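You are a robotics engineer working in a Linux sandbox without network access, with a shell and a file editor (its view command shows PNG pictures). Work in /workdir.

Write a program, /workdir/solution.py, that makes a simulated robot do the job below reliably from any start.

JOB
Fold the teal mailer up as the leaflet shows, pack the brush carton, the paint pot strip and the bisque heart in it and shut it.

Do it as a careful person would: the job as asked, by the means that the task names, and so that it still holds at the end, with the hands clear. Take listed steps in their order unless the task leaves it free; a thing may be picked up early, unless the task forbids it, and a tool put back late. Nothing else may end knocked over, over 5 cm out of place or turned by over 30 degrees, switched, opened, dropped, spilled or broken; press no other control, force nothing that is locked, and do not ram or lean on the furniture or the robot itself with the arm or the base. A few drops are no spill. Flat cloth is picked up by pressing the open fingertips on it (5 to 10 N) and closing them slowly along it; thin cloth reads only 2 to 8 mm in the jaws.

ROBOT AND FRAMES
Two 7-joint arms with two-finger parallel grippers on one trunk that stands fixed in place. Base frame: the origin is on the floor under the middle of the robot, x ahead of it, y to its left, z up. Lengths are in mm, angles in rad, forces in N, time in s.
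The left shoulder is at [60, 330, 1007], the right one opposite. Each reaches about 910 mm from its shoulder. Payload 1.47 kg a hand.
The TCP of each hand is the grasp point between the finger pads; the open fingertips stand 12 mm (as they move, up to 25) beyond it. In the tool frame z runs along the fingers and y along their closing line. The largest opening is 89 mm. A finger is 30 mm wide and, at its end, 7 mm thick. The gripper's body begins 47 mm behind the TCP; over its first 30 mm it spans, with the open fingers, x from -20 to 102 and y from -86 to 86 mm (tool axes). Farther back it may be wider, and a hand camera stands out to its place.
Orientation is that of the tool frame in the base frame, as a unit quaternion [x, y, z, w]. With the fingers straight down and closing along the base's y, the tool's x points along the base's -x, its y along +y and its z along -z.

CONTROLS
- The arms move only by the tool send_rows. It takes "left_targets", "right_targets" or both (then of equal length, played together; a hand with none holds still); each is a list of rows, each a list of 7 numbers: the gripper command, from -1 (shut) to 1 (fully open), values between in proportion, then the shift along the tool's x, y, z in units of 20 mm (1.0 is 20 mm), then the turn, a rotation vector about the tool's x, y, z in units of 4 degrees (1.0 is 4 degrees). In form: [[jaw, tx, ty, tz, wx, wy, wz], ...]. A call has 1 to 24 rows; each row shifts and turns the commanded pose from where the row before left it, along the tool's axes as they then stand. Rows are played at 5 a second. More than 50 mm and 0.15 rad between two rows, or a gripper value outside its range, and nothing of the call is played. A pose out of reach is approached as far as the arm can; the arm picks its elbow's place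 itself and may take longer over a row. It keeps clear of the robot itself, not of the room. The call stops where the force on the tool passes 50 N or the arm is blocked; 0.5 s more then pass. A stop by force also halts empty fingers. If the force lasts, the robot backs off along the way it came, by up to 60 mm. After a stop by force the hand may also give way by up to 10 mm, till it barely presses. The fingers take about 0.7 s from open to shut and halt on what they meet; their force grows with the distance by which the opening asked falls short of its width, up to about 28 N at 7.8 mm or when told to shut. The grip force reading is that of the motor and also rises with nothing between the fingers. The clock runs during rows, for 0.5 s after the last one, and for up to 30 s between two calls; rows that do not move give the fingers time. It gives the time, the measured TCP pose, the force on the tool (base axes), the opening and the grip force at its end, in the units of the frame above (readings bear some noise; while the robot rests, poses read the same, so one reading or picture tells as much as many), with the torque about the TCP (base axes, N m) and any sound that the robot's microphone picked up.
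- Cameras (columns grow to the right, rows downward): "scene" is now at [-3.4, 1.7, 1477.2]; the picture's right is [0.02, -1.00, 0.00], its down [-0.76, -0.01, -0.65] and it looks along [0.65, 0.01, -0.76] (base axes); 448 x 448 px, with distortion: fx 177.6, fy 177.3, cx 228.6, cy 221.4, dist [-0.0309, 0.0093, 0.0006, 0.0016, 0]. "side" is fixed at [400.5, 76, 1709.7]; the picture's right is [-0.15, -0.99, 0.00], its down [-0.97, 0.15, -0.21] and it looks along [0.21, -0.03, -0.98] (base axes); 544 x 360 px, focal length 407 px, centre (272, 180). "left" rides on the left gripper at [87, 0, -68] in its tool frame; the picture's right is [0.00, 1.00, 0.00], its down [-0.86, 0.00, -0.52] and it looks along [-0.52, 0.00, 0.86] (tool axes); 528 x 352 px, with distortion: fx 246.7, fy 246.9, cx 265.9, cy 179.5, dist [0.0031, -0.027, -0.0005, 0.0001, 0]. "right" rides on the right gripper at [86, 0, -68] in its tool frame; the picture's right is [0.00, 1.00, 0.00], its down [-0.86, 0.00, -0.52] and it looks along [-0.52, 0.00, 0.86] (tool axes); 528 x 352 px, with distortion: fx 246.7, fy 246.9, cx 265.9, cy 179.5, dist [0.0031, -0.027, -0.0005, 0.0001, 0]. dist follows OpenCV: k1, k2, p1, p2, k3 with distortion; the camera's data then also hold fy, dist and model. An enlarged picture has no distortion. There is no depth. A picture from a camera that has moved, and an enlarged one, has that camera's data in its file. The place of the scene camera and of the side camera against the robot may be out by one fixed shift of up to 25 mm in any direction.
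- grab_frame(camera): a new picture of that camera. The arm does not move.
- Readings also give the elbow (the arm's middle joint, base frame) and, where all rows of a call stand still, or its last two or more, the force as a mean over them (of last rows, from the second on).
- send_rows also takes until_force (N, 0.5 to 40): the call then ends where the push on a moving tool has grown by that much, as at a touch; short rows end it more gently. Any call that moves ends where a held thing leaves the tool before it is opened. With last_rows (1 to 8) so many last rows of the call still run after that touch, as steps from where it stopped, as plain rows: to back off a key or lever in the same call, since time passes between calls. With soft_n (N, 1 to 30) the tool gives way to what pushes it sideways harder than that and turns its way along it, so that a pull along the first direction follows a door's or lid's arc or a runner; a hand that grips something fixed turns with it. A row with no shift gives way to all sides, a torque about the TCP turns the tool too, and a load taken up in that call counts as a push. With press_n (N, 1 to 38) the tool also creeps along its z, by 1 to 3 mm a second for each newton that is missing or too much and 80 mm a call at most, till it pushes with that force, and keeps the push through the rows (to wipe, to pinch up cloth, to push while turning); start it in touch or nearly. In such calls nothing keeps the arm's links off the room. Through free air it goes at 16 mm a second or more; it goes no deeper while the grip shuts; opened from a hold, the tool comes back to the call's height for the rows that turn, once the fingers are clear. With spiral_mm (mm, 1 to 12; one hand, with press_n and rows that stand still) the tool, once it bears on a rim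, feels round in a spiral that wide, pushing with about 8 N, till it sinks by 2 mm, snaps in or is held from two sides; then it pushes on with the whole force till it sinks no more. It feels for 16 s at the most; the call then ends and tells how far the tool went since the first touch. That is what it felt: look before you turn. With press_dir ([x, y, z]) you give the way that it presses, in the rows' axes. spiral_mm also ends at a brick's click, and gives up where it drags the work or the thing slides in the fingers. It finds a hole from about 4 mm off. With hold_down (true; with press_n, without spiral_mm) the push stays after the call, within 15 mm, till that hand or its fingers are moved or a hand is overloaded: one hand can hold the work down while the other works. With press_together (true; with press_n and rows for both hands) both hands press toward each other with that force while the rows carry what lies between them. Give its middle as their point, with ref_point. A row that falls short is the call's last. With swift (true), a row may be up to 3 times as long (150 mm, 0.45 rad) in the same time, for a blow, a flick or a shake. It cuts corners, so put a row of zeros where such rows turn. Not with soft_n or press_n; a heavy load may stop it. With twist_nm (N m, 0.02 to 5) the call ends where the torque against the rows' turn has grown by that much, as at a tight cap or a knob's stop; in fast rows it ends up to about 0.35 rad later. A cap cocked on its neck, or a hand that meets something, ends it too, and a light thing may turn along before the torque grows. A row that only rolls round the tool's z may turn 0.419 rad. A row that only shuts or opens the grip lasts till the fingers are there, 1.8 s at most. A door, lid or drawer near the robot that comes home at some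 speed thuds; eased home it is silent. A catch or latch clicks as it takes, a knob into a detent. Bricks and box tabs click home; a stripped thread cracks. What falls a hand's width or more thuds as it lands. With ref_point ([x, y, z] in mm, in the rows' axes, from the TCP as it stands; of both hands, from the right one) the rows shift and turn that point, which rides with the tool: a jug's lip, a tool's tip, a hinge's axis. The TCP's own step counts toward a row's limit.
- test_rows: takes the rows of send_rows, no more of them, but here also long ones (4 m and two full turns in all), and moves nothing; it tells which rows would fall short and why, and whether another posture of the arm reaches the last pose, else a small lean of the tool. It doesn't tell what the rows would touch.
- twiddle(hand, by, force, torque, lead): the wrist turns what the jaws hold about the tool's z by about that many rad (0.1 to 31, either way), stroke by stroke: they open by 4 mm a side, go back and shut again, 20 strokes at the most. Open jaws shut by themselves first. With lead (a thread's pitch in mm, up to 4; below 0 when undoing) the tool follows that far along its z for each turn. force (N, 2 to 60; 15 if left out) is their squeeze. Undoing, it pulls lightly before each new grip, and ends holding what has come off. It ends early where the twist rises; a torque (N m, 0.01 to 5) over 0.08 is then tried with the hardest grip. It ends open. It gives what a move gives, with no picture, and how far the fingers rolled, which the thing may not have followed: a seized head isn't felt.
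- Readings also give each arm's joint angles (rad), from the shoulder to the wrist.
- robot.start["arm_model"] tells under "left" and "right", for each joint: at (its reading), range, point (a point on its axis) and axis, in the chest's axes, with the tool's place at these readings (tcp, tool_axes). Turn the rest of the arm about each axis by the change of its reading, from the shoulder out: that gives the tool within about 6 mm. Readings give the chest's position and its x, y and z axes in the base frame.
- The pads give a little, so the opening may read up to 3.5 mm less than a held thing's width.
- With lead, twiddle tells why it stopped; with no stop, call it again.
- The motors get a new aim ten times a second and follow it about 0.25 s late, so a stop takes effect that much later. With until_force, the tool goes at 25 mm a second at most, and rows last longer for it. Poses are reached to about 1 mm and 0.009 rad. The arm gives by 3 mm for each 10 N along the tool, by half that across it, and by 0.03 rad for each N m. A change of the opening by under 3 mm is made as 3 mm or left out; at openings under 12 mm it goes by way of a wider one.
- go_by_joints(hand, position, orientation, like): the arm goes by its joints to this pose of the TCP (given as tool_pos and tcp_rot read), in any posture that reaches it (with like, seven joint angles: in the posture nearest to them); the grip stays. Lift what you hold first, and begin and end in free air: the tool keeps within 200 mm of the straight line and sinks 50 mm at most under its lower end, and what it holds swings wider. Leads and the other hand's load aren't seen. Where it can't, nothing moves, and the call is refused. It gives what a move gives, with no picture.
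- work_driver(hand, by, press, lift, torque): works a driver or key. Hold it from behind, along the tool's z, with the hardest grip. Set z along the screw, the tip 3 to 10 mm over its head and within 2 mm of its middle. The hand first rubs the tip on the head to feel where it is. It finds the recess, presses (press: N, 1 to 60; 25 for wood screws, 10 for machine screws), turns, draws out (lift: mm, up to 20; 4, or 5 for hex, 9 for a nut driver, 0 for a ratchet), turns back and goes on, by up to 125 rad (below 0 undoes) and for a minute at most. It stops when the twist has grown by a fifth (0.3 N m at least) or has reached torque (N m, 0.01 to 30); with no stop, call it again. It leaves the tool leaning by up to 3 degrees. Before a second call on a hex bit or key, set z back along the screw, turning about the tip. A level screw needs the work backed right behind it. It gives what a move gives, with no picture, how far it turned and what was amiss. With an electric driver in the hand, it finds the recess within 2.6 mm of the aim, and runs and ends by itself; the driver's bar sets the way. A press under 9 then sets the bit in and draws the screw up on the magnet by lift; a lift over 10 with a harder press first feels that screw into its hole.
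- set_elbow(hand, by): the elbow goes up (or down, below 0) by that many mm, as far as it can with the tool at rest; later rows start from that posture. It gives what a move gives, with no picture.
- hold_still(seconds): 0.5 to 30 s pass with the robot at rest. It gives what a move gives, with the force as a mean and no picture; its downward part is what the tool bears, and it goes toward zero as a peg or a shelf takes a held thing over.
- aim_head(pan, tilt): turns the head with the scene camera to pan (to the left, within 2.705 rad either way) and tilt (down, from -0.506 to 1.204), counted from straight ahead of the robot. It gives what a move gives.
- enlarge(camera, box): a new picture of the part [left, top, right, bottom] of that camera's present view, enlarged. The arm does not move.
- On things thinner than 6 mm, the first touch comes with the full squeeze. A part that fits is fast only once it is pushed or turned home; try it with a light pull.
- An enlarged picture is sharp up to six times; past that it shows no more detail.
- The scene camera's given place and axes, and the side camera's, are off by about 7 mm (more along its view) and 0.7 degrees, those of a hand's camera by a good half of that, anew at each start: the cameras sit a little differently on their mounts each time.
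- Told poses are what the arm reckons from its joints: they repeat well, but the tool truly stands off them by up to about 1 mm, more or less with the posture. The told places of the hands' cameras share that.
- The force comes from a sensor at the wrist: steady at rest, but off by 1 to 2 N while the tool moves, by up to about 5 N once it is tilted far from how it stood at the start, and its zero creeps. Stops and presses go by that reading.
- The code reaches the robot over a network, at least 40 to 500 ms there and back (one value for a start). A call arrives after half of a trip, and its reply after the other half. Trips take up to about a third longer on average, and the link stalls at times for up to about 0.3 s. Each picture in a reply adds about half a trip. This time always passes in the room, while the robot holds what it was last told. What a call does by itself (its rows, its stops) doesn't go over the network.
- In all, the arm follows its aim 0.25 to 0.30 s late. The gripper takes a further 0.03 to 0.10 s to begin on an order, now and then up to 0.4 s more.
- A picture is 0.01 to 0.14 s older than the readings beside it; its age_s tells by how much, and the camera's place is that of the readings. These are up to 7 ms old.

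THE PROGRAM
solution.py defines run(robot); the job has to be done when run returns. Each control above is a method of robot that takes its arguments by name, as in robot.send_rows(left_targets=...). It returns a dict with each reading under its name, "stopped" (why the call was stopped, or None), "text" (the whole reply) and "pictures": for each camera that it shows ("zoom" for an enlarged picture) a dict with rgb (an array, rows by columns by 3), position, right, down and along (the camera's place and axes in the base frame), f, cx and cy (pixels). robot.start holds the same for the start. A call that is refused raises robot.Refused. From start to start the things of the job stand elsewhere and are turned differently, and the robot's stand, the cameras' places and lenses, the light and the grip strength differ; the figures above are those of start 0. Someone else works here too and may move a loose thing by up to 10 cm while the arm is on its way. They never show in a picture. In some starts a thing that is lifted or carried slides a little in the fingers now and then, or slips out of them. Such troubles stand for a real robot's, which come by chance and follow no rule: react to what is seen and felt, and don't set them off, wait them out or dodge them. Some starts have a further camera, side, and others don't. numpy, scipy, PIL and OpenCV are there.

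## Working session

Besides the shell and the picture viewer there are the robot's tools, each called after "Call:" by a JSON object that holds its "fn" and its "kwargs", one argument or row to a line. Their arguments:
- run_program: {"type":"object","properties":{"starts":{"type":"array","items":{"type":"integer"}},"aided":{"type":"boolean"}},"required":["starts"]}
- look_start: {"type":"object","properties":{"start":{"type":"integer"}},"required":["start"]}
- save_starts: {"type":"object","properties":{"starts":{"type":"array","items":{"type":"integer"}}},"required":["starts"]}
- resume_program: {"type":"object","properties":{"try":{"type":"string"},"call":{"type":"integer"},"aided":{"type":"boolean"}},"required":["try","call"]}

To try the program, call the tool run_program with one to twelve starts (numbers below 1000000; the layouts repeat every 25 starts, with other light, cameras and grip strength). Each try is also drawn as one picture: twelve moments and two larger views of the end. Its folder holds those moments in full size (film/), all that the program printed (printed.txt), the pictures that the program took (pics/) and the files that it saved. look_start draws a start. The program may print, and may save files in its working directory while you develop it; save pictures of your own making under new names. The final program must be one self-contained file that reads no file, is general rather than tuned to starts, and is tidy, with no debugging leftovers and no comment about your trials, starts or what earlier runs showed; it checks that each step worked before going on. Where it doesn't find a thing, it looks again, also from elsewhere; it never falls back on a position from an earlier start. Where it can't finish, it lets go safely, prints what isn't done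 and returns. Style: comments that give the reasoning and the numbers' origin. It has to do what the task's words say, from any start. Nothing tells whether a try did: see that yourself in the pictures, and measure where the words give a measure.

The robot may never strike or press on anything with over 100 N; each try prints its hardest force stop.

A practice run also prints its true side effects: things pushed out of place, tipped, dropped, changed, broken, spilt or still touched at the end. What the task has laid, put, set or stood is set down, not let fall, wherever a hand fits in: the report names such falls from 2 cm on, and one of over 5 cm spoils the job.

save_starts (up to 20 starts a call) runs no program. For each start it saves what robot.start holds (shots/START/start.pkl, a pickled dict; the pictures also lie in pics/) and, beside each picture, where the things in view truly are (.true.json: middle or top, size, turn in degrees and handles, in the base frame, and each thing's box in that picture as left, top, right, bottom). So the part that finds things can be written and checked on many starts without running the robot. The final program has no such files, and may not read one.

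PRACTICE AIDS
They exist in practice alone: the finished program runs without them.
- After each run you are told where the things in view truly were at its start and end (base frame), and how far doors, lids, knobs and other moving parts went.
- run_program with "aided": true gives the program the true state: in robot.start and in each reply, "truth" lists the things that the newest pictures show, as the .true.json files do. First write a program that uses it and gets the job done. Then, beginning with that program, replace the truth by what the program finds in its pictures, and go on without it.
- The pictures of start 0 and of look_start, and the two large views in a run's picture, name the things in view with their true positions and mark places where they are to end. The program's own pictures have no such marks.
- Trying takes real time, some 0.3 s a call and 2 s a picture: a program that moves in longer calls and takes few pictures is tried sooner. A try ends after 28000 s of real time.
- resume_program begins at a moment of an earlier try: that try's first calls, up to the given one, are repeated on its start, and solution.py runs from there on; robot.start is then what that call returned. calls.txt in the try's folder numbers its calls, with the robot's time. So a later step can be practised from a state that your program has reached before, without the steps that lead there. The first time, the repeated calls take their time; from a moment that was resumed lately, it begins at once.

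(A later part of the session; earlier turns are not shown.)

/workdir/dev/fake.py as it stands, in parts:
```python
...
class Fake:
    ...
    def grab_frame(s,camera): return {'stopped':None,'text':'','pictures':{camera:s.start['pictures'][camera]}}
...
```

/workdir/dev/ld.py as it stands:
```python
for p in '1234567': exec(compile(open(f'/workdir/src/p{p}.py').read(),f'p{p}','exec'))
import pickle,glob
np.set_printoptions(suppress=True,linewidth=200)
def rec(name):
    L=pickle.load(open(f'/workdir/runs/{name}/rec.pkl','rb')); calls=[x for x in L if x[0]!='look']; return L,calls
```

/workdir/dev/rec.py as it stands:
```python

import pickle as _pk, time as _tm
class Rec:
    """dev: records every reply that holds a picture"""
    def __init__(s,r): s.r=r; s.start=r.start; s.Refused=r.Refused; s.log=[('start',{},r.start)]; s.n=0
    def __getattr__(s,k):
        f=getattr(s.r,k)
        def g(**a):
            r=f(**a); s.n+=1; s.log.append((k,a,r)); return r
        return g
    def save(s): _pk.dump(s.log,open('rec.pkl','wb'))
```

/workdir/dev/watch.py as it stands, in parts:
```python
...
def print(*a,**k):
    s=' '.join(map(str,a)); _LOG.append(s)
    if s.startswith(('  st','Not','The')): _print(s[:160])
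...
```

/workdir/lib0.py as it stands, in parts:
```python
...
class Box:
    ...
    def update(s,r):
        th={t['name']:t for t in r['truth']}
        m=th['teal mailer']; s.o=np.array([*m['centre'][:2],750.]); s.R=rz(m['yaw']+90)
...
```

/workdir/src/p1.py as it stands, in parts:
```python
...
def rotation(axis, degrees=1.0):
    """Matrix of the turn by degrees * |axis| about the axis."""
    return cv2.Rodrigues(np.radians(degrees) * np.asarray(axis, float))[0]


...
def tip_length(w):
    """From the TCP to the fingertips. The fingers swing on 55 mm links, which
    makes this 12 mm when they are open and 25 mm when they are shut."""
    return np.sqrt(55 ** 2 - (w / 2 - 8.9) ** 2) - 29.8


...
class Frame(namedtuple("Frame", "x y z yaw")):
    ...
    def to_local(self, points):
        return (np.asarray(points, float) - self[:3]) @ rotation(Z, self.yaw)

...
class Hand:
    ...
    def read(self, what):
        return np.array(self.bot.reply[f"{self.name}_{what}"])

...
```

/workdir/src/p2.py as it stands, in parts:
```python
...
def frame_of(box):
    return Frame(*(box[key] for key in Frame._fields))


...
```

View /tmp/v.png

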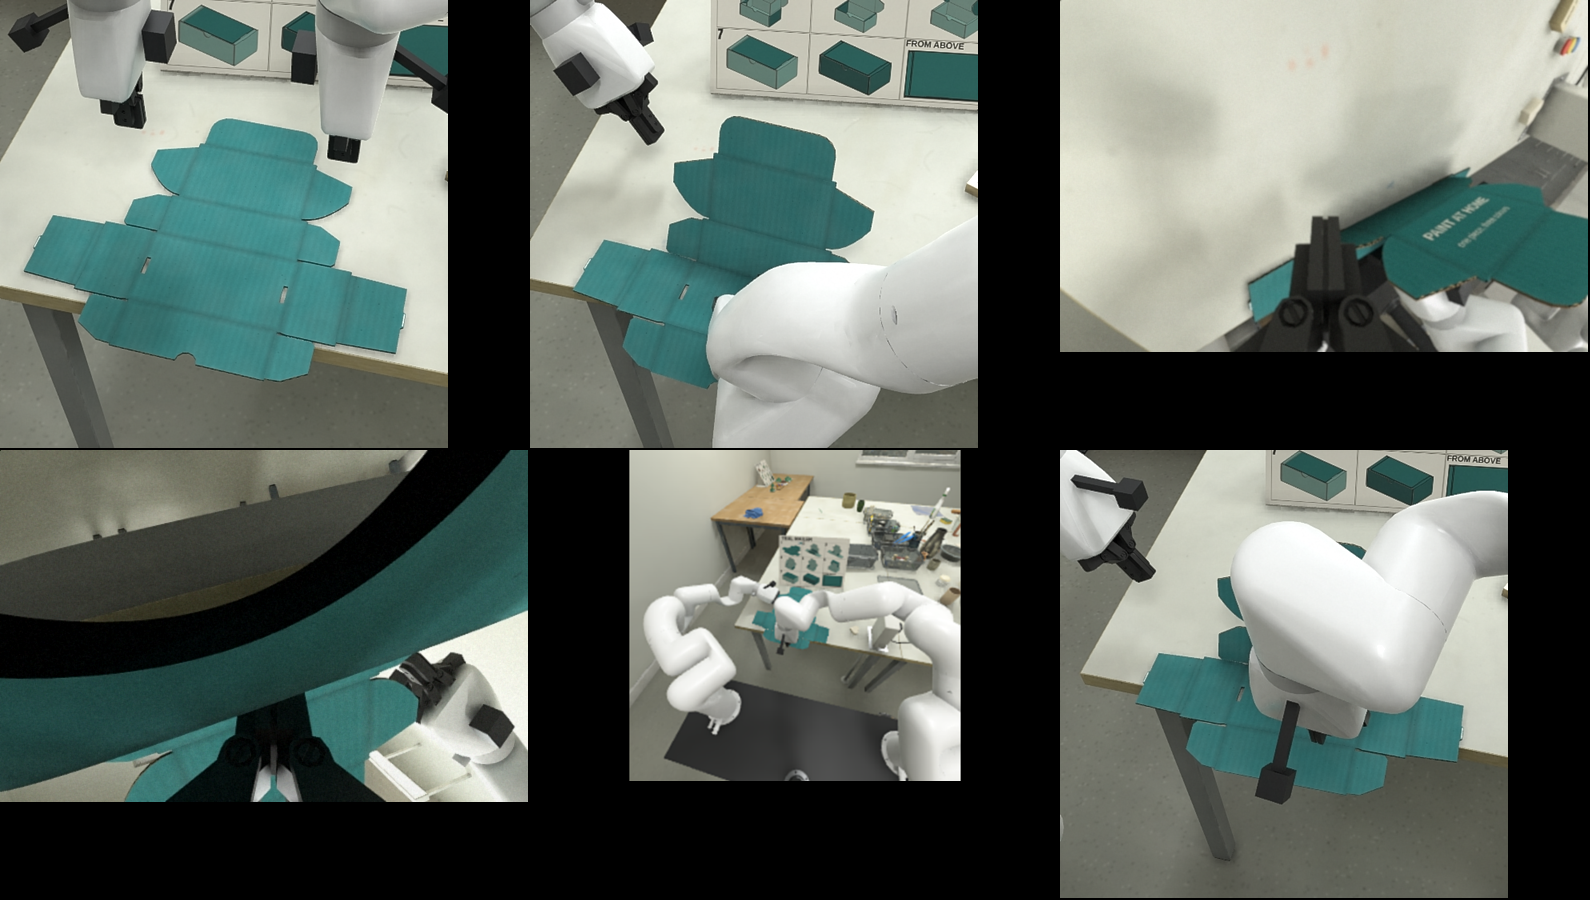

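```bash
cd /workdir; cat > dev/t_hold.py <<'EOF'
import sys
exec(open('/workdir/dev/ld.py').read())
for d in sorted(glob.glob('/workdir/runs/05[1-9]_start*')+glob.glob('/workdir/runs/0[6-9]*_start*')):
    name=d.split('/')[-1]
    try: L,C=rec(name)
    except Exception: continue
    i=next((i for i,c in enumerate(C) if c[1].get('hold_down')),None)
    if i is None or len(C)<100 or C[1][0]!='aim_head': continue
    n=0; prev=None; nxt=None
    boxes=[]
    for k,a,r in L:
        if k=='look': boxes.append((n,a['box']))
        else: n+=1
    b0=[b for n,b in boxes if n>i][0]; b1=[b for n,b in boxes if n>i][1]
    f=frame_of(b0)
    def P(r,side):
        s=1 if side=='left' else -1
        w=r[f'{side}_grip_width']; ax=Rotation.from_quat(r[f'{side}_tcp_rot']).as_matrix()
        p=f.to_local(np.array(r[f'{side}_tool_pos'])+ax[:,2]*tip_length(w))*(1,s,1)
        F=np.array(r[f'{side}_force'])@rotation(Z,f.yaw)*(1,s,1)
        return ' '.join(f'{v:5.1f}' for v in p)+' F'+' '.join(f'{v:3.0f}' for v in F)
    e=f.to_local(frame_of(b1)[:3])
    print(name.ljust(12),f'x{b0["x"]:.0f} yaw{b0["yaw"]:4.1f} d({e[0]:5.1f},{e[1]:4.1f},{b1["yaw"]-b0["yaw"]:4.1f})','|',P(C[i-1][2],'right'),'|',P(C[i][2],'right'),'|',P(C[i+1][2],'right'),'| L',P(C[i+1][2],'left')[17:],flush=True)
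EOF
python3 dev/t_hold.py
```

```text
056_start26  x490 yaw-0.5 d(-10.6, 2.3, 0.7) | -15.3   9.9  16.8 F -1   3  12 | -15.4   9.4  15.3 F -6  10  29 | -14.8   8.5  15.2 F -5   8  27 | L  F  4  -2   2
056_start29  x494 yaw-1.4 d(-11.6, 0.4, 0.6) | -14.9  10.1  16.9 F -1   3  12 | -14.9   9.9  15.4 F -5   9  28 | -14.6   8.7  15.4 F -5   8  28 | L  F  4  -1   2
056_start31  x489 yaw-1.8 d(-10.3, 0.0, 1.4) | -15.6   9.3  17.5 F -1   3  12 | -15.2   8.7  15.5 F -7  10  30 | -14.8   7.6  15.7 F -6   7  28 | L  F  3  -1   2
056_start34  x493 yaw-1.7 d(-11.3, 1.0, 0.4) | -15.2   9.4  16.5 F -1   2  12 | -15.2   9.2  15.2 F -7   8  28 | -14.9   8.2  15.4 F -5   6  26 | L  F  2  -3   2
056_start36  x493 yaw-0.6 d(-10.7, 1.4, 0.6) | -14.7   9.9  16.6 F  0   1  11 | -14.3   9.5  14.5 F -5   9  29 | -14.0   9.0  14.4 F -4   7  27 | L  F  4  -1   2
056_start38  x495 yaw-0.1 d(-15.0,-0.7,-0.1) | -15.3   9.6  16.4 F -3   2  10 | -15.1   9.2  15.2 F -9   9  28 | -14.6   8.4  15.5 F -7   6  25 | L  F  3  -1   1
056_start39  x491 yaw-0.6 d(-11.6, 0.6, 0.7) | -15.2  10.7  16.9 F -1   3  12 | -14.9  10.5  15.7 F -7   9  28 | -14.7   9.4  15.8 F -6   8  28 | L  F  3  -1   1
056_start40  x492 yaw 1.7 d(-14.6, 0.5,-0.2) | -15.4   8.9  16.7 F -0   4  10 | -15.4   8.3  15.8 F -5  10  28 | -15.1   7.6  15.7 F -5   9  28 | L  F  4  -2   1
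056_start41  x488 yaw-0.5 d(-12.4, 0.3,-0.4) | -15.7   9.7  18.4 F -1   2  11 | -14.8   8.4  15.9 F -7   9  29 | -14.1   7.0  15.6 F -5   6  27 | L  F  6  -2   2
056_start42  x496 yaw-2.8 d(-11.9, 1.8, 0.4) | -15.6   9.1  17.7 F -1   3  12 | -15.5   8.5  16.9 F -5   9  28 | -15.2   7.7  17.2 F -5   8  27 | L  F  4  -0   1
056_start44  x540 yaw 1.8 d( -9.1, 0.9, 0.6) | -15.0   9.8  15.9 F -2   2  12 | -14.7   9.5  15.3 F -7   9  29 | -14.1   8.6  15.4 F -7   7  28 | L  F  3  -2   1
056_start45  x540 yaw-1.7 d( -9.3, 0.7, 0.4) | -15.6   9.2  18.2 F -3   2  12 | -14.8   8.6  15.6 F -8   9  28 | -14.5   7.5  15.7 F -6   7  26 | L  F  5  -2   2
058_start50  x540 yaw-2.0 d(-10.6, 1.0, 1.1) | -15.5   9.7  18.3 F -2   3  13 | -14.8   8.7  15.7 F -7   9  29 | -14.4   7.7  15.7 F -6   7  27 | L  F  3  -2   2
058_start53  x487 yaw 2.9 d(-12.2, 1.8,-0.6) | -15.6  10.2  17.9 F -1   4  12 | -14.7   8.8  15.4 F -5   9  29 | -14.1   7.3  15.4 F -5   8  28 | L  F  3  -1   2
058_start54  x490 yaw-1.8 d( -9.6,-0.2, 1.1) | -15.0   9.7  17.9 F  2   4  15 | -14.9   9.3  15.7 F -2  11  30 | -14.6   8.2  15.8 F -1   8  27 | L  F  3  -1   2
058_start56  x490 yaw-1.7 d(-11.3,-2.4,-0.3) | -15.7   9.7  17.2 F -1   4  14 | -15.1   9.2  14.9 F -5   9  28 | -14.7   8.1  14.7 F -5   8  28 | L  F  4  -2   1
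058_start57  x536 yaw-0.3 d(-10.0,-3.8,-0.4) | -15.7   9.9  19.0 F -3   4  13 | -14.7   9.1  15.4 F -7  10  29 | -14.1   7.8  15.5 F -6   7  26 | L  F  3  -0   2
058_start60  x489 yaw 3.1 d(-13.0,-0.9,-0.2) | -15.5   9.8  16.6 F  1  -1  12 | -15.2   9.5  15.4 F -5   5  29 | -15.2   8.6  15.2 F -5   4  28 | L  F  3  -0   2
058_start64  x493 yaw 1.8 d(-11.9, 0.5, 0.4) | -15.1   9.3  17.3 F  0   4  11 | -15.0   9.5  15.5 F -5   9  28 | -14.6   8.7  15.4 F -4   8  27 | L  F  4  -2   2
058_start65  x489 yaw 0.2 d(-12.9, 0.9,-0.1) | -15.1   9.0  18.0 F -0   4  12 | -15.1   8.4  16.2 F -5   9  29 | -14.8   7.8  16.3 F -4   8  27 | L  F  4  -2   1
058_start67  x497 yaw-3.1 d(-12.3,-0.6, 0.5) | -15.6   9.3  16.8 F -0   2  11 | -15.2   8.8  15.4 F -4  10  29 | -15.1   8.0  15.5 F -4   8  27 | L  F  4   0   1
058_start68  x491 yaw-0.6 d(-12.7,-0.6, 0.1) | -15.0  10.3  17.4 F -1   4  11 | -14.8  10.0  15.3 F -5   9  28 | -14.6   9.5  15.4 F -5   8  27 | L  F  4  -1   1
058_start69  x541 yaw 2.0 d(-12.3, 0.0, 0.3) | -15.1  10.1  16.3 F -1   3  11 | -14.9  10.0  15.1 F -7   9  29 | -14.5   9.4  15.1 F -6   8  28 | L  F  2  -0   2
058_start72  x491 yaw-2.4 d(-10.9, 2.0, 1.4) | -15.7   9.3  17.9 F -2   4  12 | -15.3   8.6  15.0 F -7  11  30 | -14.6   7.7  15.2 F -6   8  28 | L  F  3  -1   2
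059_start75  x539 yaw-1.9 d(-11.0, 0.8, 0.7) | -15.8   9.9  18.7 F -3   5  12 | -14.9   8.6  15.4 F -8  11  28 | -14.3   7.4  15.5 F -6   8  27 | L  F  3  -1   1
059_start78  x487 yaw 3.1 d(-12.9,-2.8,-0.8) | -15.1  10.1  17.9 F  0   4  11 | -14.1   9.3  15.7 F -6  11  29 | -13.7   8.3  15.6 F -4   9  27 | L  F  3   0   2
059_start79  x494 yaw-1.0 d(-11.7, 0.2, 0.0) | -14.5   9.7  17.7 F -1   2  11 | -14.3   9.4  15.8 F -6  10  29 | -14.1   8.8  15.9 F -5   8  28 | L  F  5   0   2
059_start86  x492 yaw 0.5 d( -8.6, 2.3, 0.9) | -15.7  10.4  16.5 F -3   4  12 | -15.2  10.0  15.7 F -8  11  28 | -14.9   8.9  15.5 F -8   9  27 | L  F  3  -1   2
059_start89  x490 yaw 0.7 d(-11.6, 1.8,-0.6) | -15.7   9.5  17.1 F  0   2  12 | -15.4   8.9  15.7 F -6   9  29 | -15.0   8.3  15.6 F -4   6  26 | L  F  3   1   4
059_start90  x490 yaw 0.2 d(-11.7, 3.9, 0.5) | -15.4   8.6  18.0 F -2   2  11 | -14.8   7.9  16.0 F -7  10  30 | -14.3   7.1  16.0 F -6   7  26 | L  F  3  -2   0
059_start91  x493 yaw 1.2 d( -9.8, 2.6, 0.5) | -14.9   9.3  17.2 F -0   2  10 | -14.5   8.8  14.4 F -7  10  29 | -14.1   7.8  14.4 F -5   7  27 | L  F  4  -0   0
059_start92  x495 yaw-2.6 d(-13.1,-0.9, 0.7) | -15.1   9.3  17.0 F -1   2  11 | -15.0   9.0  14.8 F -6   9  29 | -14.8   8.1  14.9 F -5   7  28 | L  F  3  -1   1
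059_start93  x490 yaw-0.5 d(-13.4,-2.3, 0.3) | -15.6   9.2  17.9 F -2   4  11 | -15.0   8.5  15.6 F -8  11  29 | -14.6   7.8  15.7 F -7   9  26 | L  F  4  -1   0
059_start94  x536 yaw 3.3 d(-12.2,-8.7,-0.4) | -15.2  10.4  17.2 F -2   4  11 | -14.9  10.1  15.1 F -8   8  29 | -14.8   9.8  15.1 F -7   8  28 | L  F  4  -1   1
059_start97  x487 yaw-1.8 d(-41.8, 4.4,-3.8) | -16.6  10.2  23.3 F -2  -0   4 | -15.3  10.1  17.9 F -5   8  26 | -15.4   7.8  15.5 F -5   5  25 | L  F  8  -1   8
```

```bash
cd /workdir; sed -n 100,122p runs/059_start97/calls.txt | cut -c1-150; cat dev/mkres.py
```

```text
100 235.4 s grab_frame
101 235.8 s grab_frame
102 243.9 s send_rows
103 246.7 s send_rows
104 248.1 s go_by_joints
105 249.5 s go_by_joints
106 250.5 s send_rows
107 251.8 s go_by_joints
108 252.8 s send_rows
109 253.9 s send_rows
110 256.2 s send_rows
111 257.8 s send_rows
112 259.2 s send_rows
113 261.2 s send_rows
114 263.8 s send_rows
115 266.8 s send_rows
116 268.0 s send_rows
117 270.5 s send_rows
118 272.4 s send_rows
119 277.6 s send_rows
120 279.1 s hold_still
121 283.1 s send_rows
122 288.8 s send_rows
"""mkres.py RUN CALL exp.py : solution.py that resumes with a rebuilt Job and runs exp(job)"""
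import sys,base64,zlib
exec(open('/workdir/dev/ld.py').read())
name,call,exp=sys.argv[1],int(sys.argv[2]),sys.argv[3]
L,C=rec(name); n=0; table=None; look=None; after=None
for k,a,r in L:
    if k=='look':
        if n<=call: look=a
        elif after is None: after=a
    else: n+=1
s=C[0][2]
class Play:
    class Refused(Exception): pass
    start=s; i=0
    def __getattr__(self,k):
        def g(**a):
            Play.i+=1; assert C[Play.i][0]==k,(k,Play.i,C[Play.i][0]); return C[Play.i][2]
        return g
j=Job(Play()); j.survey(); table=dict(vars(j.table),frame=tuple(j.table.frame))
state=dict(start={k:s[k] for k in('arm_model','chest axes','chest position')},scene=s['pictures']['scene']['position'],table=table,box=(after or look)['box'],mounts=look['mounts'])
rd=next(C[i][2] for i in range(call,0,-1) if 'left_tool_pos' in C[i][2]); state['read']={k:v for k,v in rd.items() if k!='pictures'}
blob=base64.b64encode(zlib.compress(pickle.dumps(state))).decode()
out=''.join(open(f'/workdir/src/p{p}.py').read() for p in '1234567')+open('/workdir/dev/rec.py').read()+open('/workdir/dev/watch.py').read()
out+=f'''
import base64,zlib
_S=_pk.loads(zlib.decompress(base64.b64decode("{blob}")))
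def say(*a): _print(*a); _LOG.append(' '.join(map(str,a)))
def state(hand,tag=''):
    F=hand.read('force')@rotation(Z,hand.bot.frame.yaw); F[1]*=hand.side
    say(tag,np.round(hand.true_pose,1).tolist(),'F',np.round(F,1).tolist(),'clicks',hand.bot.clicks)
def truth(job,*names):
    T={{}}
    for c in('scene','left','right'): T.update({{t['name']:t for t in job.bot.call('grab_frame',camera=c).get('truth',[])}})
    say('   truth',{{n:round(T['teal mailer '+TN[n]]['now']) for n in names if 'teal mailer '+TN[n] in T}})
def run(robot):
    robot=Rec(robot)
    robot.start={{**_S['read'],**robot.start,**_S['start'],'pictures':{{'scene':{{'position':_S['scene']}}}}}}
    job=Job(robot); job.box=dict(_S['box']); job.eyes.mounts=_S['mounts']
    job.table=Table.__new__(Table); vars(job.table).update(_S['table']); job.table.frame=Frame(*job.table.frame)
    job.bot.frame=frame_of(job.box); job.eyes.overview=job.eyes.grab('scene')
    for h in job.hands:
        roll=np.degrees(h.read('joint angles')[6])+330
        h.aim=Pose(spin=roll if h.side>0 else 360-roll,w=h.width); h.sync()
    try: exp(job)
    finally: open('log.txt','w').write('\\n'.join(_LOG)+'\\n'); robot.save()
'''+open(exp).read()
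open('/workdir/solution.py','w').write(out); compile(out,'s','exec'); print('ok',len(out))
```

```bash
cd /workdir; cat > dev/mkreplay.py <<'EOF'
"""mkreplay.py RUN A B : solution.py that repeats recorded calls A+1..B and prints the mailer's truth after each"""
import sys
exec(open('/workdir/dev/ld.py').read())
name,a,b=sys.argv[1],int(sys.argv[2]),int(sys.argv[3])
L,C=rec(name)
import json
calls=json.loads(json.dumps([(i,C[i][0],C[i][1]) for i in range(a+1,b+1)],default=lambda x:x.tolist()))
open('/workdir/solution.py','w').write(f'''
CALLS={calls!r}
def run(robot):
    for i,k,a in CALLS:
        r=getattr(robot,k)(**a)
        if k in('grab_frame','enlarge'): continue
        T={{}}
        for c in('scene','left'): T.update({{t['name']:t for t in robot.grab_frame(camera=c).get('truth',[])}})
        m=T.get('teal mailer')
        print(i,k,m and ([round(v) for v in m['centre']],m['yaw']),{{n[12:]:(round(t['now']),round(t['centre'][2])) for n,t in T.items() if n[12:] in('front wall','back wall','lid')}},(r.get('stopped') or '')[:30])
''')
EOF
python3 dev/mkreplay.py 059_start97 101 119
```

```text
(no output)
```

Call:
{"fn": "resume_program", "kwargs": {
  "try": "runs/059_start97",
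  "call": 101,
  "aided": true
}}

```text
start 97: the program ran to its end; ended at 291 s after 54 calls; force stops 0; side effects: kit box is still touched; kit box lid is still touched; kit box flap is still touched; picture: runs/060_start97/film.png
truly, at the start (base frame, mm): teal mailer middle [601.0, 207.0, 751.0], turned 156.0 degrees; brush carton middle [721.0, -85.0, 758.0], turned -24.0 degrees; teal mailer inside top [600.0, 203.0, 753.0], turned 156.0 degrees; paint pot strip middle [568.0, 405.0, 758.0], turned -124.0 degrees; bisque heart middle [538.0, -160.0, 758.0], turned 169.0 degrees; teal mailer right inner wall middle [441.0, 278.0, 751.0], turned to -0.0 degrees (shut 90.0, open 0.0); teal mailer tuck flap middle [514.0, 10.0, 751.0], turned to -0.0 degrees (shut 90.0, open 0.0); teal mailer right wall top middle [470.0, 265.0, 751.0], turned to -0.0 degrees (shut 90.0, open 0.0); teal mailer right lid wing middle [458.0, 111.0, 751.0], turned to 0.0 degrees (shut 90.0, open 0.0); teal mailer right outer wall middle [499.0, 252.0, 751.0], turned to -0.0 degrees (shut 90.0, open 0.0); teal mailer lid middle [542.0, 73.0, 751.0], turned to -0.0 degrees (shut 90.0, open 0.0); teal mailer right back ear middle [481.0, 181.0, 751.0], turned to 0.0 degrees (shut 90.0, open 0.0); teal mailer right front ear middle [540.0, 313.0, 751.0], turned to -0.0 degrees (shut 90.0, open 0.0); drying fan plug middle [515.0, -322.0, 865.0], turned 0.0 degrees; teal mailer left lid wing middle [627.0, 36.0, 751.0], turned to 0.0 degrees (shut 90.0, open 0.0); teal mailer back wall middle [571.0, 139.0, 751.0], turned to -0.0 degrees (shut 90.0, open 0.0)
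truly, at the end (base frame, mm): teal mailer middle [473.0, 172.0, 751.0], turned -93.0 degrees; brush carton middle [721.0, -85.0, 758.0], turned -24.0 degrees; teal mailer inside top [477.0, 172.0, 753.0], turned -93.0 degrees; paint pot strip middle [653.0, -168.0, 758.0], turned -90.0 degrees; bisque heart middle [538.0, -160.0, 758.0], turned 169.0 degrees; teal mailer left lid wing middle [453.0, 266.0, 824.0], turned to 1.4 degrees (shut 90.0, open 0.0); teal mailer back wall middle [499.0, 171.0, 773.0], turned to 132.8 degrees (shut 90.0, open 0.0); teal mailer lid middle [448.0, 173.0, 824.0], turned to 2.1 degrees (shut 90.0, open 0.0); teal mailer front wall middle [399.0, 176.0, 751.0], turned to -1.4 degrees (shut 90.0, open 0.0); teal mailer left back ear middle [505.0, 270.0, 771.0], turned to 0.0 degrees (shut 90.0, open 0.0); teal mailer right lid wing middle [444.0, 81.0, 824.0], turned to -0.1 degrees (shut 90.0, open 0.0); teal mailer left outer wall middle [478.0, 284.0, 751.0], turned to 0.0 degrees (shut 90.0, open 0.0); teal mailer right back ear middle [495.0, 71.0, 771.0], turned to -0.1 degrees (shut 90.0, open 0.0); teal mailer right front ear middle [395.0, 76.0, 751.0], turned to 0.1 degrees (shut 90.0, open 0.0); teal mailer right outer wall middle [467.0, 60.0, 752.0], turned to 0.2 degrees (shut 90.0, open 0.0); teal mailer tuck flap middle [400.0, 176.0, 873.0], turned to -1.5 degrees (shut 90.0, open 0.0)
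truly, parts that move: teal mailer right inner wall turns from 90 (shut) to 0 (open) degrees: -0 at the start, -0 to -0 on the way, -0 at the end; teal mailer tuck flap turns from 90 (shut) to 0 (open) degrees: -0 at the start, -1.5 to 0.2 on the way, -1.5 at the end; teal mailer right wall top turns from 90 (shut) to 0 (open) degrees: -0 at the start, -0 to -0 on the way, 0 at the end; teal mailer right lid wing turns from 90 (shut) to 0 (open) degrees: 0 at the start, -0.1 to 0.2 on the way, -0.1 at the end; teal mailer right outer wall turns from 90 (shut) to 0 (open) degrees: -0 at the start, -0 to 0.4 on the way, 0.2 at the end; teal mailer lid turns from 90 (shut) to 0 (open) degrees: -0 at the start, -0 to 7.9 on the way, 2.1 at the end; teal mailer right back ear turns from 90 (shut) to 0 (open) degrees: 0 at the start, -0.1 to 0.3 on the way, -0.1 at the end; teal mailer right front ear turns from 90 (shut) to 0 (open) degrees: -0 at the start, -0 to 0.1 on the way, 0.1 at the end
102 send_rows ([487, 174, 752], -92.0) {'front wall': (0, 752), 'back wall': (0, 752)} 
103 send_rows ([487, 174, 752], -92.0) {'front wall': (0, 752), 'back wall': (0, 752)} 
104 go_by_joints ([487, 174, 752], -92.0) {'front wall': (0, 752), 'back wall': (0, 752)} 
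105 go_by_joints ([487, 174, 752], -92.0) {'front wall': (0, 752), 'back wall': (0, 752)} 
106 send_rows ([487, 174, 752], -92.0) {'front wall': (0, 752), 'back wall': (0, 752)} 
107 go_by_joints ([487, 174, 752], -92.0) {'front wall': (0, 752), 'back wall': (0, 752)} 
108 send_rows ([487, 174, 752], -92.0) {'front wall': (0, 752), 'back wall': (0, 752)} 
109 send_rows ([487, 174, 752], -92.0) {'front wall': (0, 752), 'back wall': (0, 752)} 
110 send_rows ([485, 175, 766], -92.0) {'front wall': (-2, 747), 'back wall': (0, 784)} 
111 send_rows ([485, 175, 766], -92.0) {'front wall': (-2, 747), 'lid': (0, 802)} 
112 send_rows ([482, 170, 766], -94.0) {'front wall': (-2, 746), 'lid': (0, 804), 'back wall': (0, 785)} 
113 send_rows ([482, 170, 766], -94.0) {'front wall': (-2, 746), 'lid': (0, 803), 'back wall': (0, 785)} 
114 send_rows ([471, 170, 766], -93.0) {'front wall': (-2, 742), 'lid': (0, 810), 'back wall': (0, 788)} 
115 send_rows ([470, 170, 765], -94.0) {'front wall': (-2, 741), 'back wall': (0, 788), 'lid': (0, 810)} 
116 send_rows ([470, 169, 765], -94.0) {'front wall': (-2, 741), 'back wall': (0, 788), 'lid': (0, 810)} 
117 send_rows ([472, 170, 755], -93.0) {'front wall': (-2, 748), 'back wall': (20, 770), 'lid': (7, 805)} 
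118 send_rows ([472, 171, 751], -93.0) {'front wall': (-1, 751), 'back wall': (28, 765), 'lid': (8, 803)} 
119 send_rows ([473, 172, 751], -93.0) {'back wall': (133, 773), 'lid': (2, 824), 'front wall': (-1, 751)}
```

```bash
cd /workdir; cat > solution.py <<'EOF'
def run(robot):
    T={}
    for c in('scene','left'): T.update({t['name']:t for t in robot.grab_frame(camera=c).get('truth',[])})
    m=T.get('teal mailer')
    print(m and ([round(v) for v in m['centre']],m['yaw']),{n[12:]:(round(t['now']),round(t['centre'][2])) for n,t in T.items() if n[12:] in('front wall','back wall','lid')})
EOF
```

```text
(no output)
```

Call:
{"fn": "resume_program", "kwargs": {
  "try": "runs/059_start97",
  "call": 113,
  "aided": true
}}

```text
start 97: the program ran to its end; ended at 262 s after 2 calls; force stops 0; side effects: kit box left dust is still touched; picture: runs/061_start97/film.png
truly, at the start (base frame, mm): teal mailer middle [601.0, 207.0, 751.0], turned 156.0 degrees; brush carton middle [721.0, -85.0, 758.0], turned -24.0 degrees; teal mailer inside top [600.0, 203.0, 753.0], turned 156.0 degrees; paint pot strip middle [568.0, 405.0, 758.0], turned -124.0 degrees; bisque heart middle [538.0, -160.0, 758.0], turned 169.0 degrees; teal mailer right inner wall middle [441.0, 278.0, 751.0], turned to -0.0 degrees (shut 90.0, open 0.0); teal mailer tuck flap middle [514.0, 10.0, 751.0], turned to -0.0 degrees (shut 90.0, open 0.0); teal mailer right wall top middle [470.0, 265.0, 751.0], turned to -0.0 degrees (shut 90.0, open 0.0); teal mailer right lid wing middle [458.0, 111.0, 751.0], turned to 0.0 degrees (shut 90.0, open 0.0); teal mailer right outer wall middle [499.0, 252.0, 751.0], turned to -0.0 degrees (shut 90.0, open 0.0); teal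 mailer lid middle [542.0, 73.0, 751.0], turned to -0.0 degrees (shut 90.0, open 0.0); teal mailer right back ear middle [481.0, 181.0, 751.0], turned to 0.0 degrees (shut 90.0, open 0.0); teal mailer right front ear middle [540.0, 313.0, 751.0], turned to -0.0 degrees (shut 90.0, open 0.0); drying fan plug middle [515.0, -322.0, 865.0], turned 0.0 degrees; teal mailer left lid wing middle [627.0, 36.0, 751.0], turned to 0.0 degrees (shut 90.0, open 0.0); teal mailer back wall middle [571.0, 139.0, 751.0], turned to -0.0 degrees (shut 90.0, open 0.0)
truly, at the end (base frame, mm): teal mailer middle [482.0, 171.0, 766.0], turned -94.0 degrees; brush carton middle [721.0, -85.0, 758.0], turned -24.0 degrees; teal mailer inside top [486.0, 170.0, 769.0], turned -94.0 degrees; paint pot strip middle [653.0, -168.0, 758.0], turned -90.0 degrees; bisque heart middle [538.0, -160.0, 758.0], turned 169.0 degrees; teal mailer left lid wing middle [629.0, 253.0, 807.0], turned to 1.0 degrees (shut 90.0, open 0.0); teal mailer front wall middle [411.0, 176.0, 746.0], turned to -1.6 degrees (shut 90.0, open 0.0); teal mailer left back ear middle [559.0, 265.0, 787.0], turned to 0.0 degrees (shut 90.0, open 0.0); teal mailer right front ear middle [406.0, 77.0, 744.0], turned to 0.1 degrees (shut 90.0, open 0.0); teal mailer lid middle [623.0, 160.0, 804.0], turned to 0.1 degrees (shut 90.0, open 0.0); teal mailer tuck flap middle [689.0, 155.0, 823.0], turned to 0.2 degrees (shut 90.0, open 0.0); teal mailer back wall middle [554.0, 165.0, 785.0], turned to -0.0 degrees (shut 90.0, open 0.0); teal mailer left front ear middle [419.0, 275.0, 748.0], turned to 0.1 degrees (shut 90.0, open 0.0); teal mailer right outer wall middle [475.0, 59.0, 764.0], turned to 0.1 degrees (shut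 90.0, open 0.0); teal mailer left outer wall middle [490.0, 282.0, 768.0], turned to -0.0 degrees (shut 90.0, open 0.0); teal mailer right wall top middle [472.0, 27.0, 763.0], turned to 0.0 degrees (shut 90.0, open 0.0)
truly, parts that move: teal mailer right inner wall turns from 90 (shut) to 0 (open) degrees: -0 at the start, -0 to -0 on the way, -0 at the end; teal mailer tuck flap turns from 90 (shut) to 0 (open) degrees: -0 at the start, -0 to 0.2 on the way, 0.2 at the end; teal mailer right wall top turns from 90 (shut) to 0 (open) degrees: -0 at the start, -0 to -0 on the way, 0 at the end; teal mailer right lid wing turns from 90 (shut) to 0 (open) degrees: 0 at the start, -0.1 to 0 on the way, -0.1 at the end; teal mailer right outer wall turns from 90 (shut) to 0 (open) degrees: -0 at the start, -0 to 0.1 on the way, 0.1 at the end; teal mailer lid turns from 90 (shut) to 0 (open) degrees: -0 at the start, -0 to 0.1 on the way, 0.1 at the end; teal mailer right back ear turns from 90 (shut) to 0 (open) degrees: 0 at the start, 0 to 0 on the way, 0 at the end; teal mailer right front ear turns from 90 (shut) to 0 (open) degrees: -0 at the start, -0 to 0.1 on the way, 0.1 at the end
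([482, 171, 766], -94.0) {'front wall': (-2, 746), 'lid': (0, 804), 'back wall': (0, 785)}
```

Call:
{"fn": "resume_program", "kwargs": {
  "try": "runs/059_start97",
  "call": 116,
  "aided": true
}}

```text
start 97: the program ran to its end; ended at 269 s after 2 calls; force stops 0; side effects: kit box left dust is still touched; picture: runs/062_start97/film.png
truly, at the start (base frame, mm): teal mailer middle [601.0, 207.0, 751.0], turned 156.0 degrees; brush carton middle [721.0, -85.0, 758.0], turned -24.0 degrees; teal mailer inside top [600.0, 203.0, 753.0], turned 156.0 degrees; paint pot strip middle [568.0, 405.0, 758.0], turned -124.0 degrees; bisque heart middle [538.0, -160.0, 758.0], turned 169.0 degrees; teal mailer right inner wall middle [441.0, 278.0, 751.0], turned to -0.0 degrees (shut 90.0, open 0.0); teal mailer tuck flap middle [514.0, 10.0, 751.0], turned to -0.0 degrees (shut 90.0, open 0.0); teal mailer right wall top middle [470.0, 265.0, 751.0], turned to -0.0 degrees (shut 90.0, open 0.0); teal mailer right lid wing middle [458.0, 111.0, 751.0], turned to 0.0 degrees (shut 90.0, open 0.0); teal mailer right outer wall middle [499.0, 252.0, 751.0], turned to -0.0 degrees (shut 90.0, open 0.0); teal mailer lid middle [542.0, 73.0, 751.0], turned to -0.0 degrees (shut 90.0, open 0.0); teal mailer right back ear middle [481.0, 181.0, 751.0], turned to 0.0 degrees (shut 90.0, open 0.0); teal mailer right front ear middle [540.0, 313.0, 751.0], turned to -0.0 degrees (shut 90.0, open 0.0); drying fan plug middle [515.0, -322.0, 865.0], turned 0.0 degrees; teal mailer left lid wing middle [627.0, 36.0, 751.0], turned to 0.0 degrees (shut 90.0, open 0.0); teal mailer back wall middle [571.0, 139.0, 751.0], turned to -0.0 degrees (shut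 90.0, open 0.0)
truly, at the end (base frame, mm): teal mailer middle [443.0, 177.0, 756.0], turned -96.0 degrees; brush carton middle [721.0, -85.0, 758.0], turned -24.0 degrees; teal mailer inside top [447.0, 176.0, 758.0], turned -96.0 degrees; paint pot strip middle [653.0, -168.0, 758.0], turned -90.0 degrees; bisque heart middle [538.0, -160.0, 758.0], turned 169.0 degrees; teal mailer left lid wing middle [591.0, 252.0, 804.0], turned to 1.5 degrees (shut 90.0, open 0.0); teal mailer back wall middle [513.0, 168.0, 778.0], turned to -0.0 degrees (shut 90.0, open 0.0); teal mailer front wall middle [374.0, 185.0, 733.0], turned to -1.5 degrees (shut 90.0, open 0.0); teal mailer right outer wall middle [431.0, 65.0, 752.0], turned to 0.4 degrees (shut 90.0, open 0.0); teal mailer tuck flap middle [647.0, 152.0, 821.0], turned to 0.2 degrees (shut 90.0, open 0.0); teal mailer right back ear middle [501.0, 70.0, 774.0], turned to 0.0 degrees (shut 90.0, open 0.0); teal mailer lid middle [582.0, 160.0, 800.0], turned to 0.1 degrees (shut 90.0, open 0.0); teal mailer left back ear middle [523.0, 267.0, 781.0], turned to 0.0 degrees (shut 90.0, open 0.0); teal mailer right front ear middle [364.0, 86.0, 730.0], turned to 0.1 degrees (shut 90.0, open 0.0); teal mailer left outer wall middle [455.0, 288.0, 760.0], turned to -0.1 degrees (shut 90.0, open 0.0); teal mailer right wall top middle [427.0, 34.0, 751.0], turned to 0.0 degrees (shut 90.0, open 0.0)
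truly, parts that move: teal mailer right inner wall turns from 90 (shut) to 0 (open) degrees: -0 at the start, -0 to -0 on the way, -0 at the end; teal mailer tuck flap turns from 90 (shut) to 0 (open) degrees: -0 at the start, -0 to 0.2 on the way, 0.2 at the end; teal mailer right wall top turns from 90 (shut) to 0 (open) degrees: -0 at the start, -0 to -0 on the way, 0 at the end; teal mailer right lid wing turns from 90 (shut) to 0 (open) degrees: 0 at the start, 0 to 0 on the way, 0 at the end; teal mailer right outer wall turns from 90 (shut) to 0 (open) degrees: -0 at the start, -0 to 0.5 on the way, 0.4 at the end; teal mailer lid turns from 90 (shut) to 0 (open) degrees: -0 at the start, -0 to 0.1 on the way, 0.1 at the end; teal mailer right back ear turns from 90 (shut) to 0 (open) degrees: 0 at the start, 0 to 0 on the way, 0 at the end; teal mailer right front ear turns from 90 (shut) to 0 (open) degrees: -0 at the start, -0 to 0.1 on the way, 0.1 at the end
([443, 177, 756], -96.0) {'back wall': (0, 778), 'front wall': (-2, 733), 'lid': (0, 800)}
```

Call:
{"fn": "resume_program", "kwargs": {
  "try": "runs/059_start97",
  "call": 114,
  "aided": true
}}

```text
start 97: the program ran to its end; ended at 265 s after 2 calls; force stops 0; side effects: kit box left dust is still touched; picture: runs/063_start97/film.png
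truly, at the start (base frame, mm): teal mailer middle [601.0, 207.0, 751.0], turned 156.0 degrees; brush carton middle [721.0, -85.0, 758.0], turned -24.0 degrees; teal mailer inside top [600.0, 203.0, 753.0], turned 156.0 degrees; paint pot strip middle [568.0, 405.0, 758.0], turned -124.0 degrees; bisque heart middle [538.0, -160.0, 758.0], turned 169.0 degrees; teal mailer right inner wall middle [441.0, 278.0, 751.0], turned to -0.0 degrees (shut 90.0, open 0.0); teal mailer tuck flap middle [514.0, 10.0, 751.0], turned to -0.0 degrees (shut 90.0, open 0.0); teal mailer right wall top middle [470.0, 265.0, 751.0], turned to -0.0 degrees (shut 90.0, open 0.0); teal mailer right lid wing middle [458.0, 111.0, 751.0], turned to 0.0 degrees (shut 90.0, open 0.0); teal mailer right outer wall middle [499.0, 252.0, 751.0], turned to -0.0 degrees (shut 90.0, open 0.0); teal mailer lid middle [542.0, 73.0, 751.0], turned to -0.0 degrees (shut 90.0, open 0.0); teal mailer right back ear middle [481.0, 181.0, 751.0], turned to 0.0 degrees (shut 90.0, open 0.0); teal mailer right front ear middle [540.0, 313.0, 751.0], turned to -0.0 degrees (shut 90.0, open 0.0); drying fan plug middle [515.0, -322.0, 865.0], turned 0.0 degrees; teal mailer left lid wing middle [627.0, 36.0, 751.0], turned to 0.0 degrees (shut 90.0, open 0.0); teal mailer back wall middle [571.0, 139.0, 751.0], turned to -0.0 degrees (shut 90.0, open 0.0)
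truly, at the end (base frame, mm): teal mailer middle [474.0, 170.0, 766.0], turned -92.0 degrees; brush carton middle [721.0, -85.0, 758.0], turned -24.0 degrees; teal mailer inside top [477.0, 170.0, 769.0], turned -92.0 degrees; paint pot strip middle [653.0, -168.0, 758.0], turned -90.0 degrees; bisque heart middle [538.0, -160.0, 758.0], turned 169.0 degrees; teal mailer left lid wing middle [616.0, 257.0, 813.0], turned to 1.6 degrees (shut 90.0, open 0.0); teal mailer front wall middle [404.0, 174.0, 743.0], turned to -1.5 degrees (shut 90.0, open 0.0); teal mailer left back ear middle [547.0, 267.0, 790.0], turned to 0.0 degrees (shut 90.0, open 0.0); teal mailer right front ear middle [401.0, 74.0, 741.0], turned to 0.1 degrees (shut 90.0, open 0.0); teal mailer lid middle [613.0, 164.0, 811.0], turned to 0.1 degrees (shut 90.0, open 0.0); teal mailer tuck flap middle [678.0, 161.0, 833.0], turned to 0.2 degrees (shut 90.0, open 0.0); teal mailer back wall middle [544.0, 167.0, 789.0], turned to -0.0 degrees (shut 90.0, open 0.0); teal mailer left front ear middle [409.0, 273.0, 745.0], turned to 0.1 degrees (shut 90.0, open 0.0); teal mailer right outer wall middle [469.0, 58.0, 764.0], turned to 0.4 degrees (shut 90.0, open 0.0); teal mailer right wall top middle [468.0, 27.0, 764.0], turned to 0.0 degrees (shut 90.0, open 0.0); teal mailer left outer wall middle [478.0, 282.0, 768.0], turned to -0.0 degrees (shut 90.0, open 0.0)
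truly, parts that move: teal mailer right inner wall turns from 90 (shut) to 0 (open) degrees: -0 at the start, -0 to -0 on the way, -0 at the end; teal mailer tuck flap turns from 90 (shut) to 0 (open) degrees: -0 at the start, -0 to 0.2 on the way, 0.2 at the end; teal mailer right wall top turns from 90 (shut) to 0 (open) degrees: -0 at the start, -0 to -0 on the way, 0 at the end; teal mailer right lid wing turns from 90 (shut) to 0 (open) degrees: 0 at the start, 0 to 0 on the way, 0 at the end; teal mailer right outer wall turns from 90 (shut) to 0 (open) degrees: -0 at the start, -0 to 0.5 on the way, 0.4 at the end; teal mailer lid turns from 90 (shut) to 0 (open) degrees: -0 at the start, -0 to 0.1 on the way, 0.1 at the end; teal mailer right back ear turns from 90 (shut) to 0 (open) degrees: 0 at the start, 0 to 0 on the way, 0 at the end; teal mailer right front ear turns from 90 (shut) to 0 (open) degrees: -0 at the start, -0 to 0.1 on the way, 0.1 at the end
([474, 170, 766], -92.0) {'front wall': (-2, 743), 'lid': (0, 811), 'back wall': (0, 789)}
```

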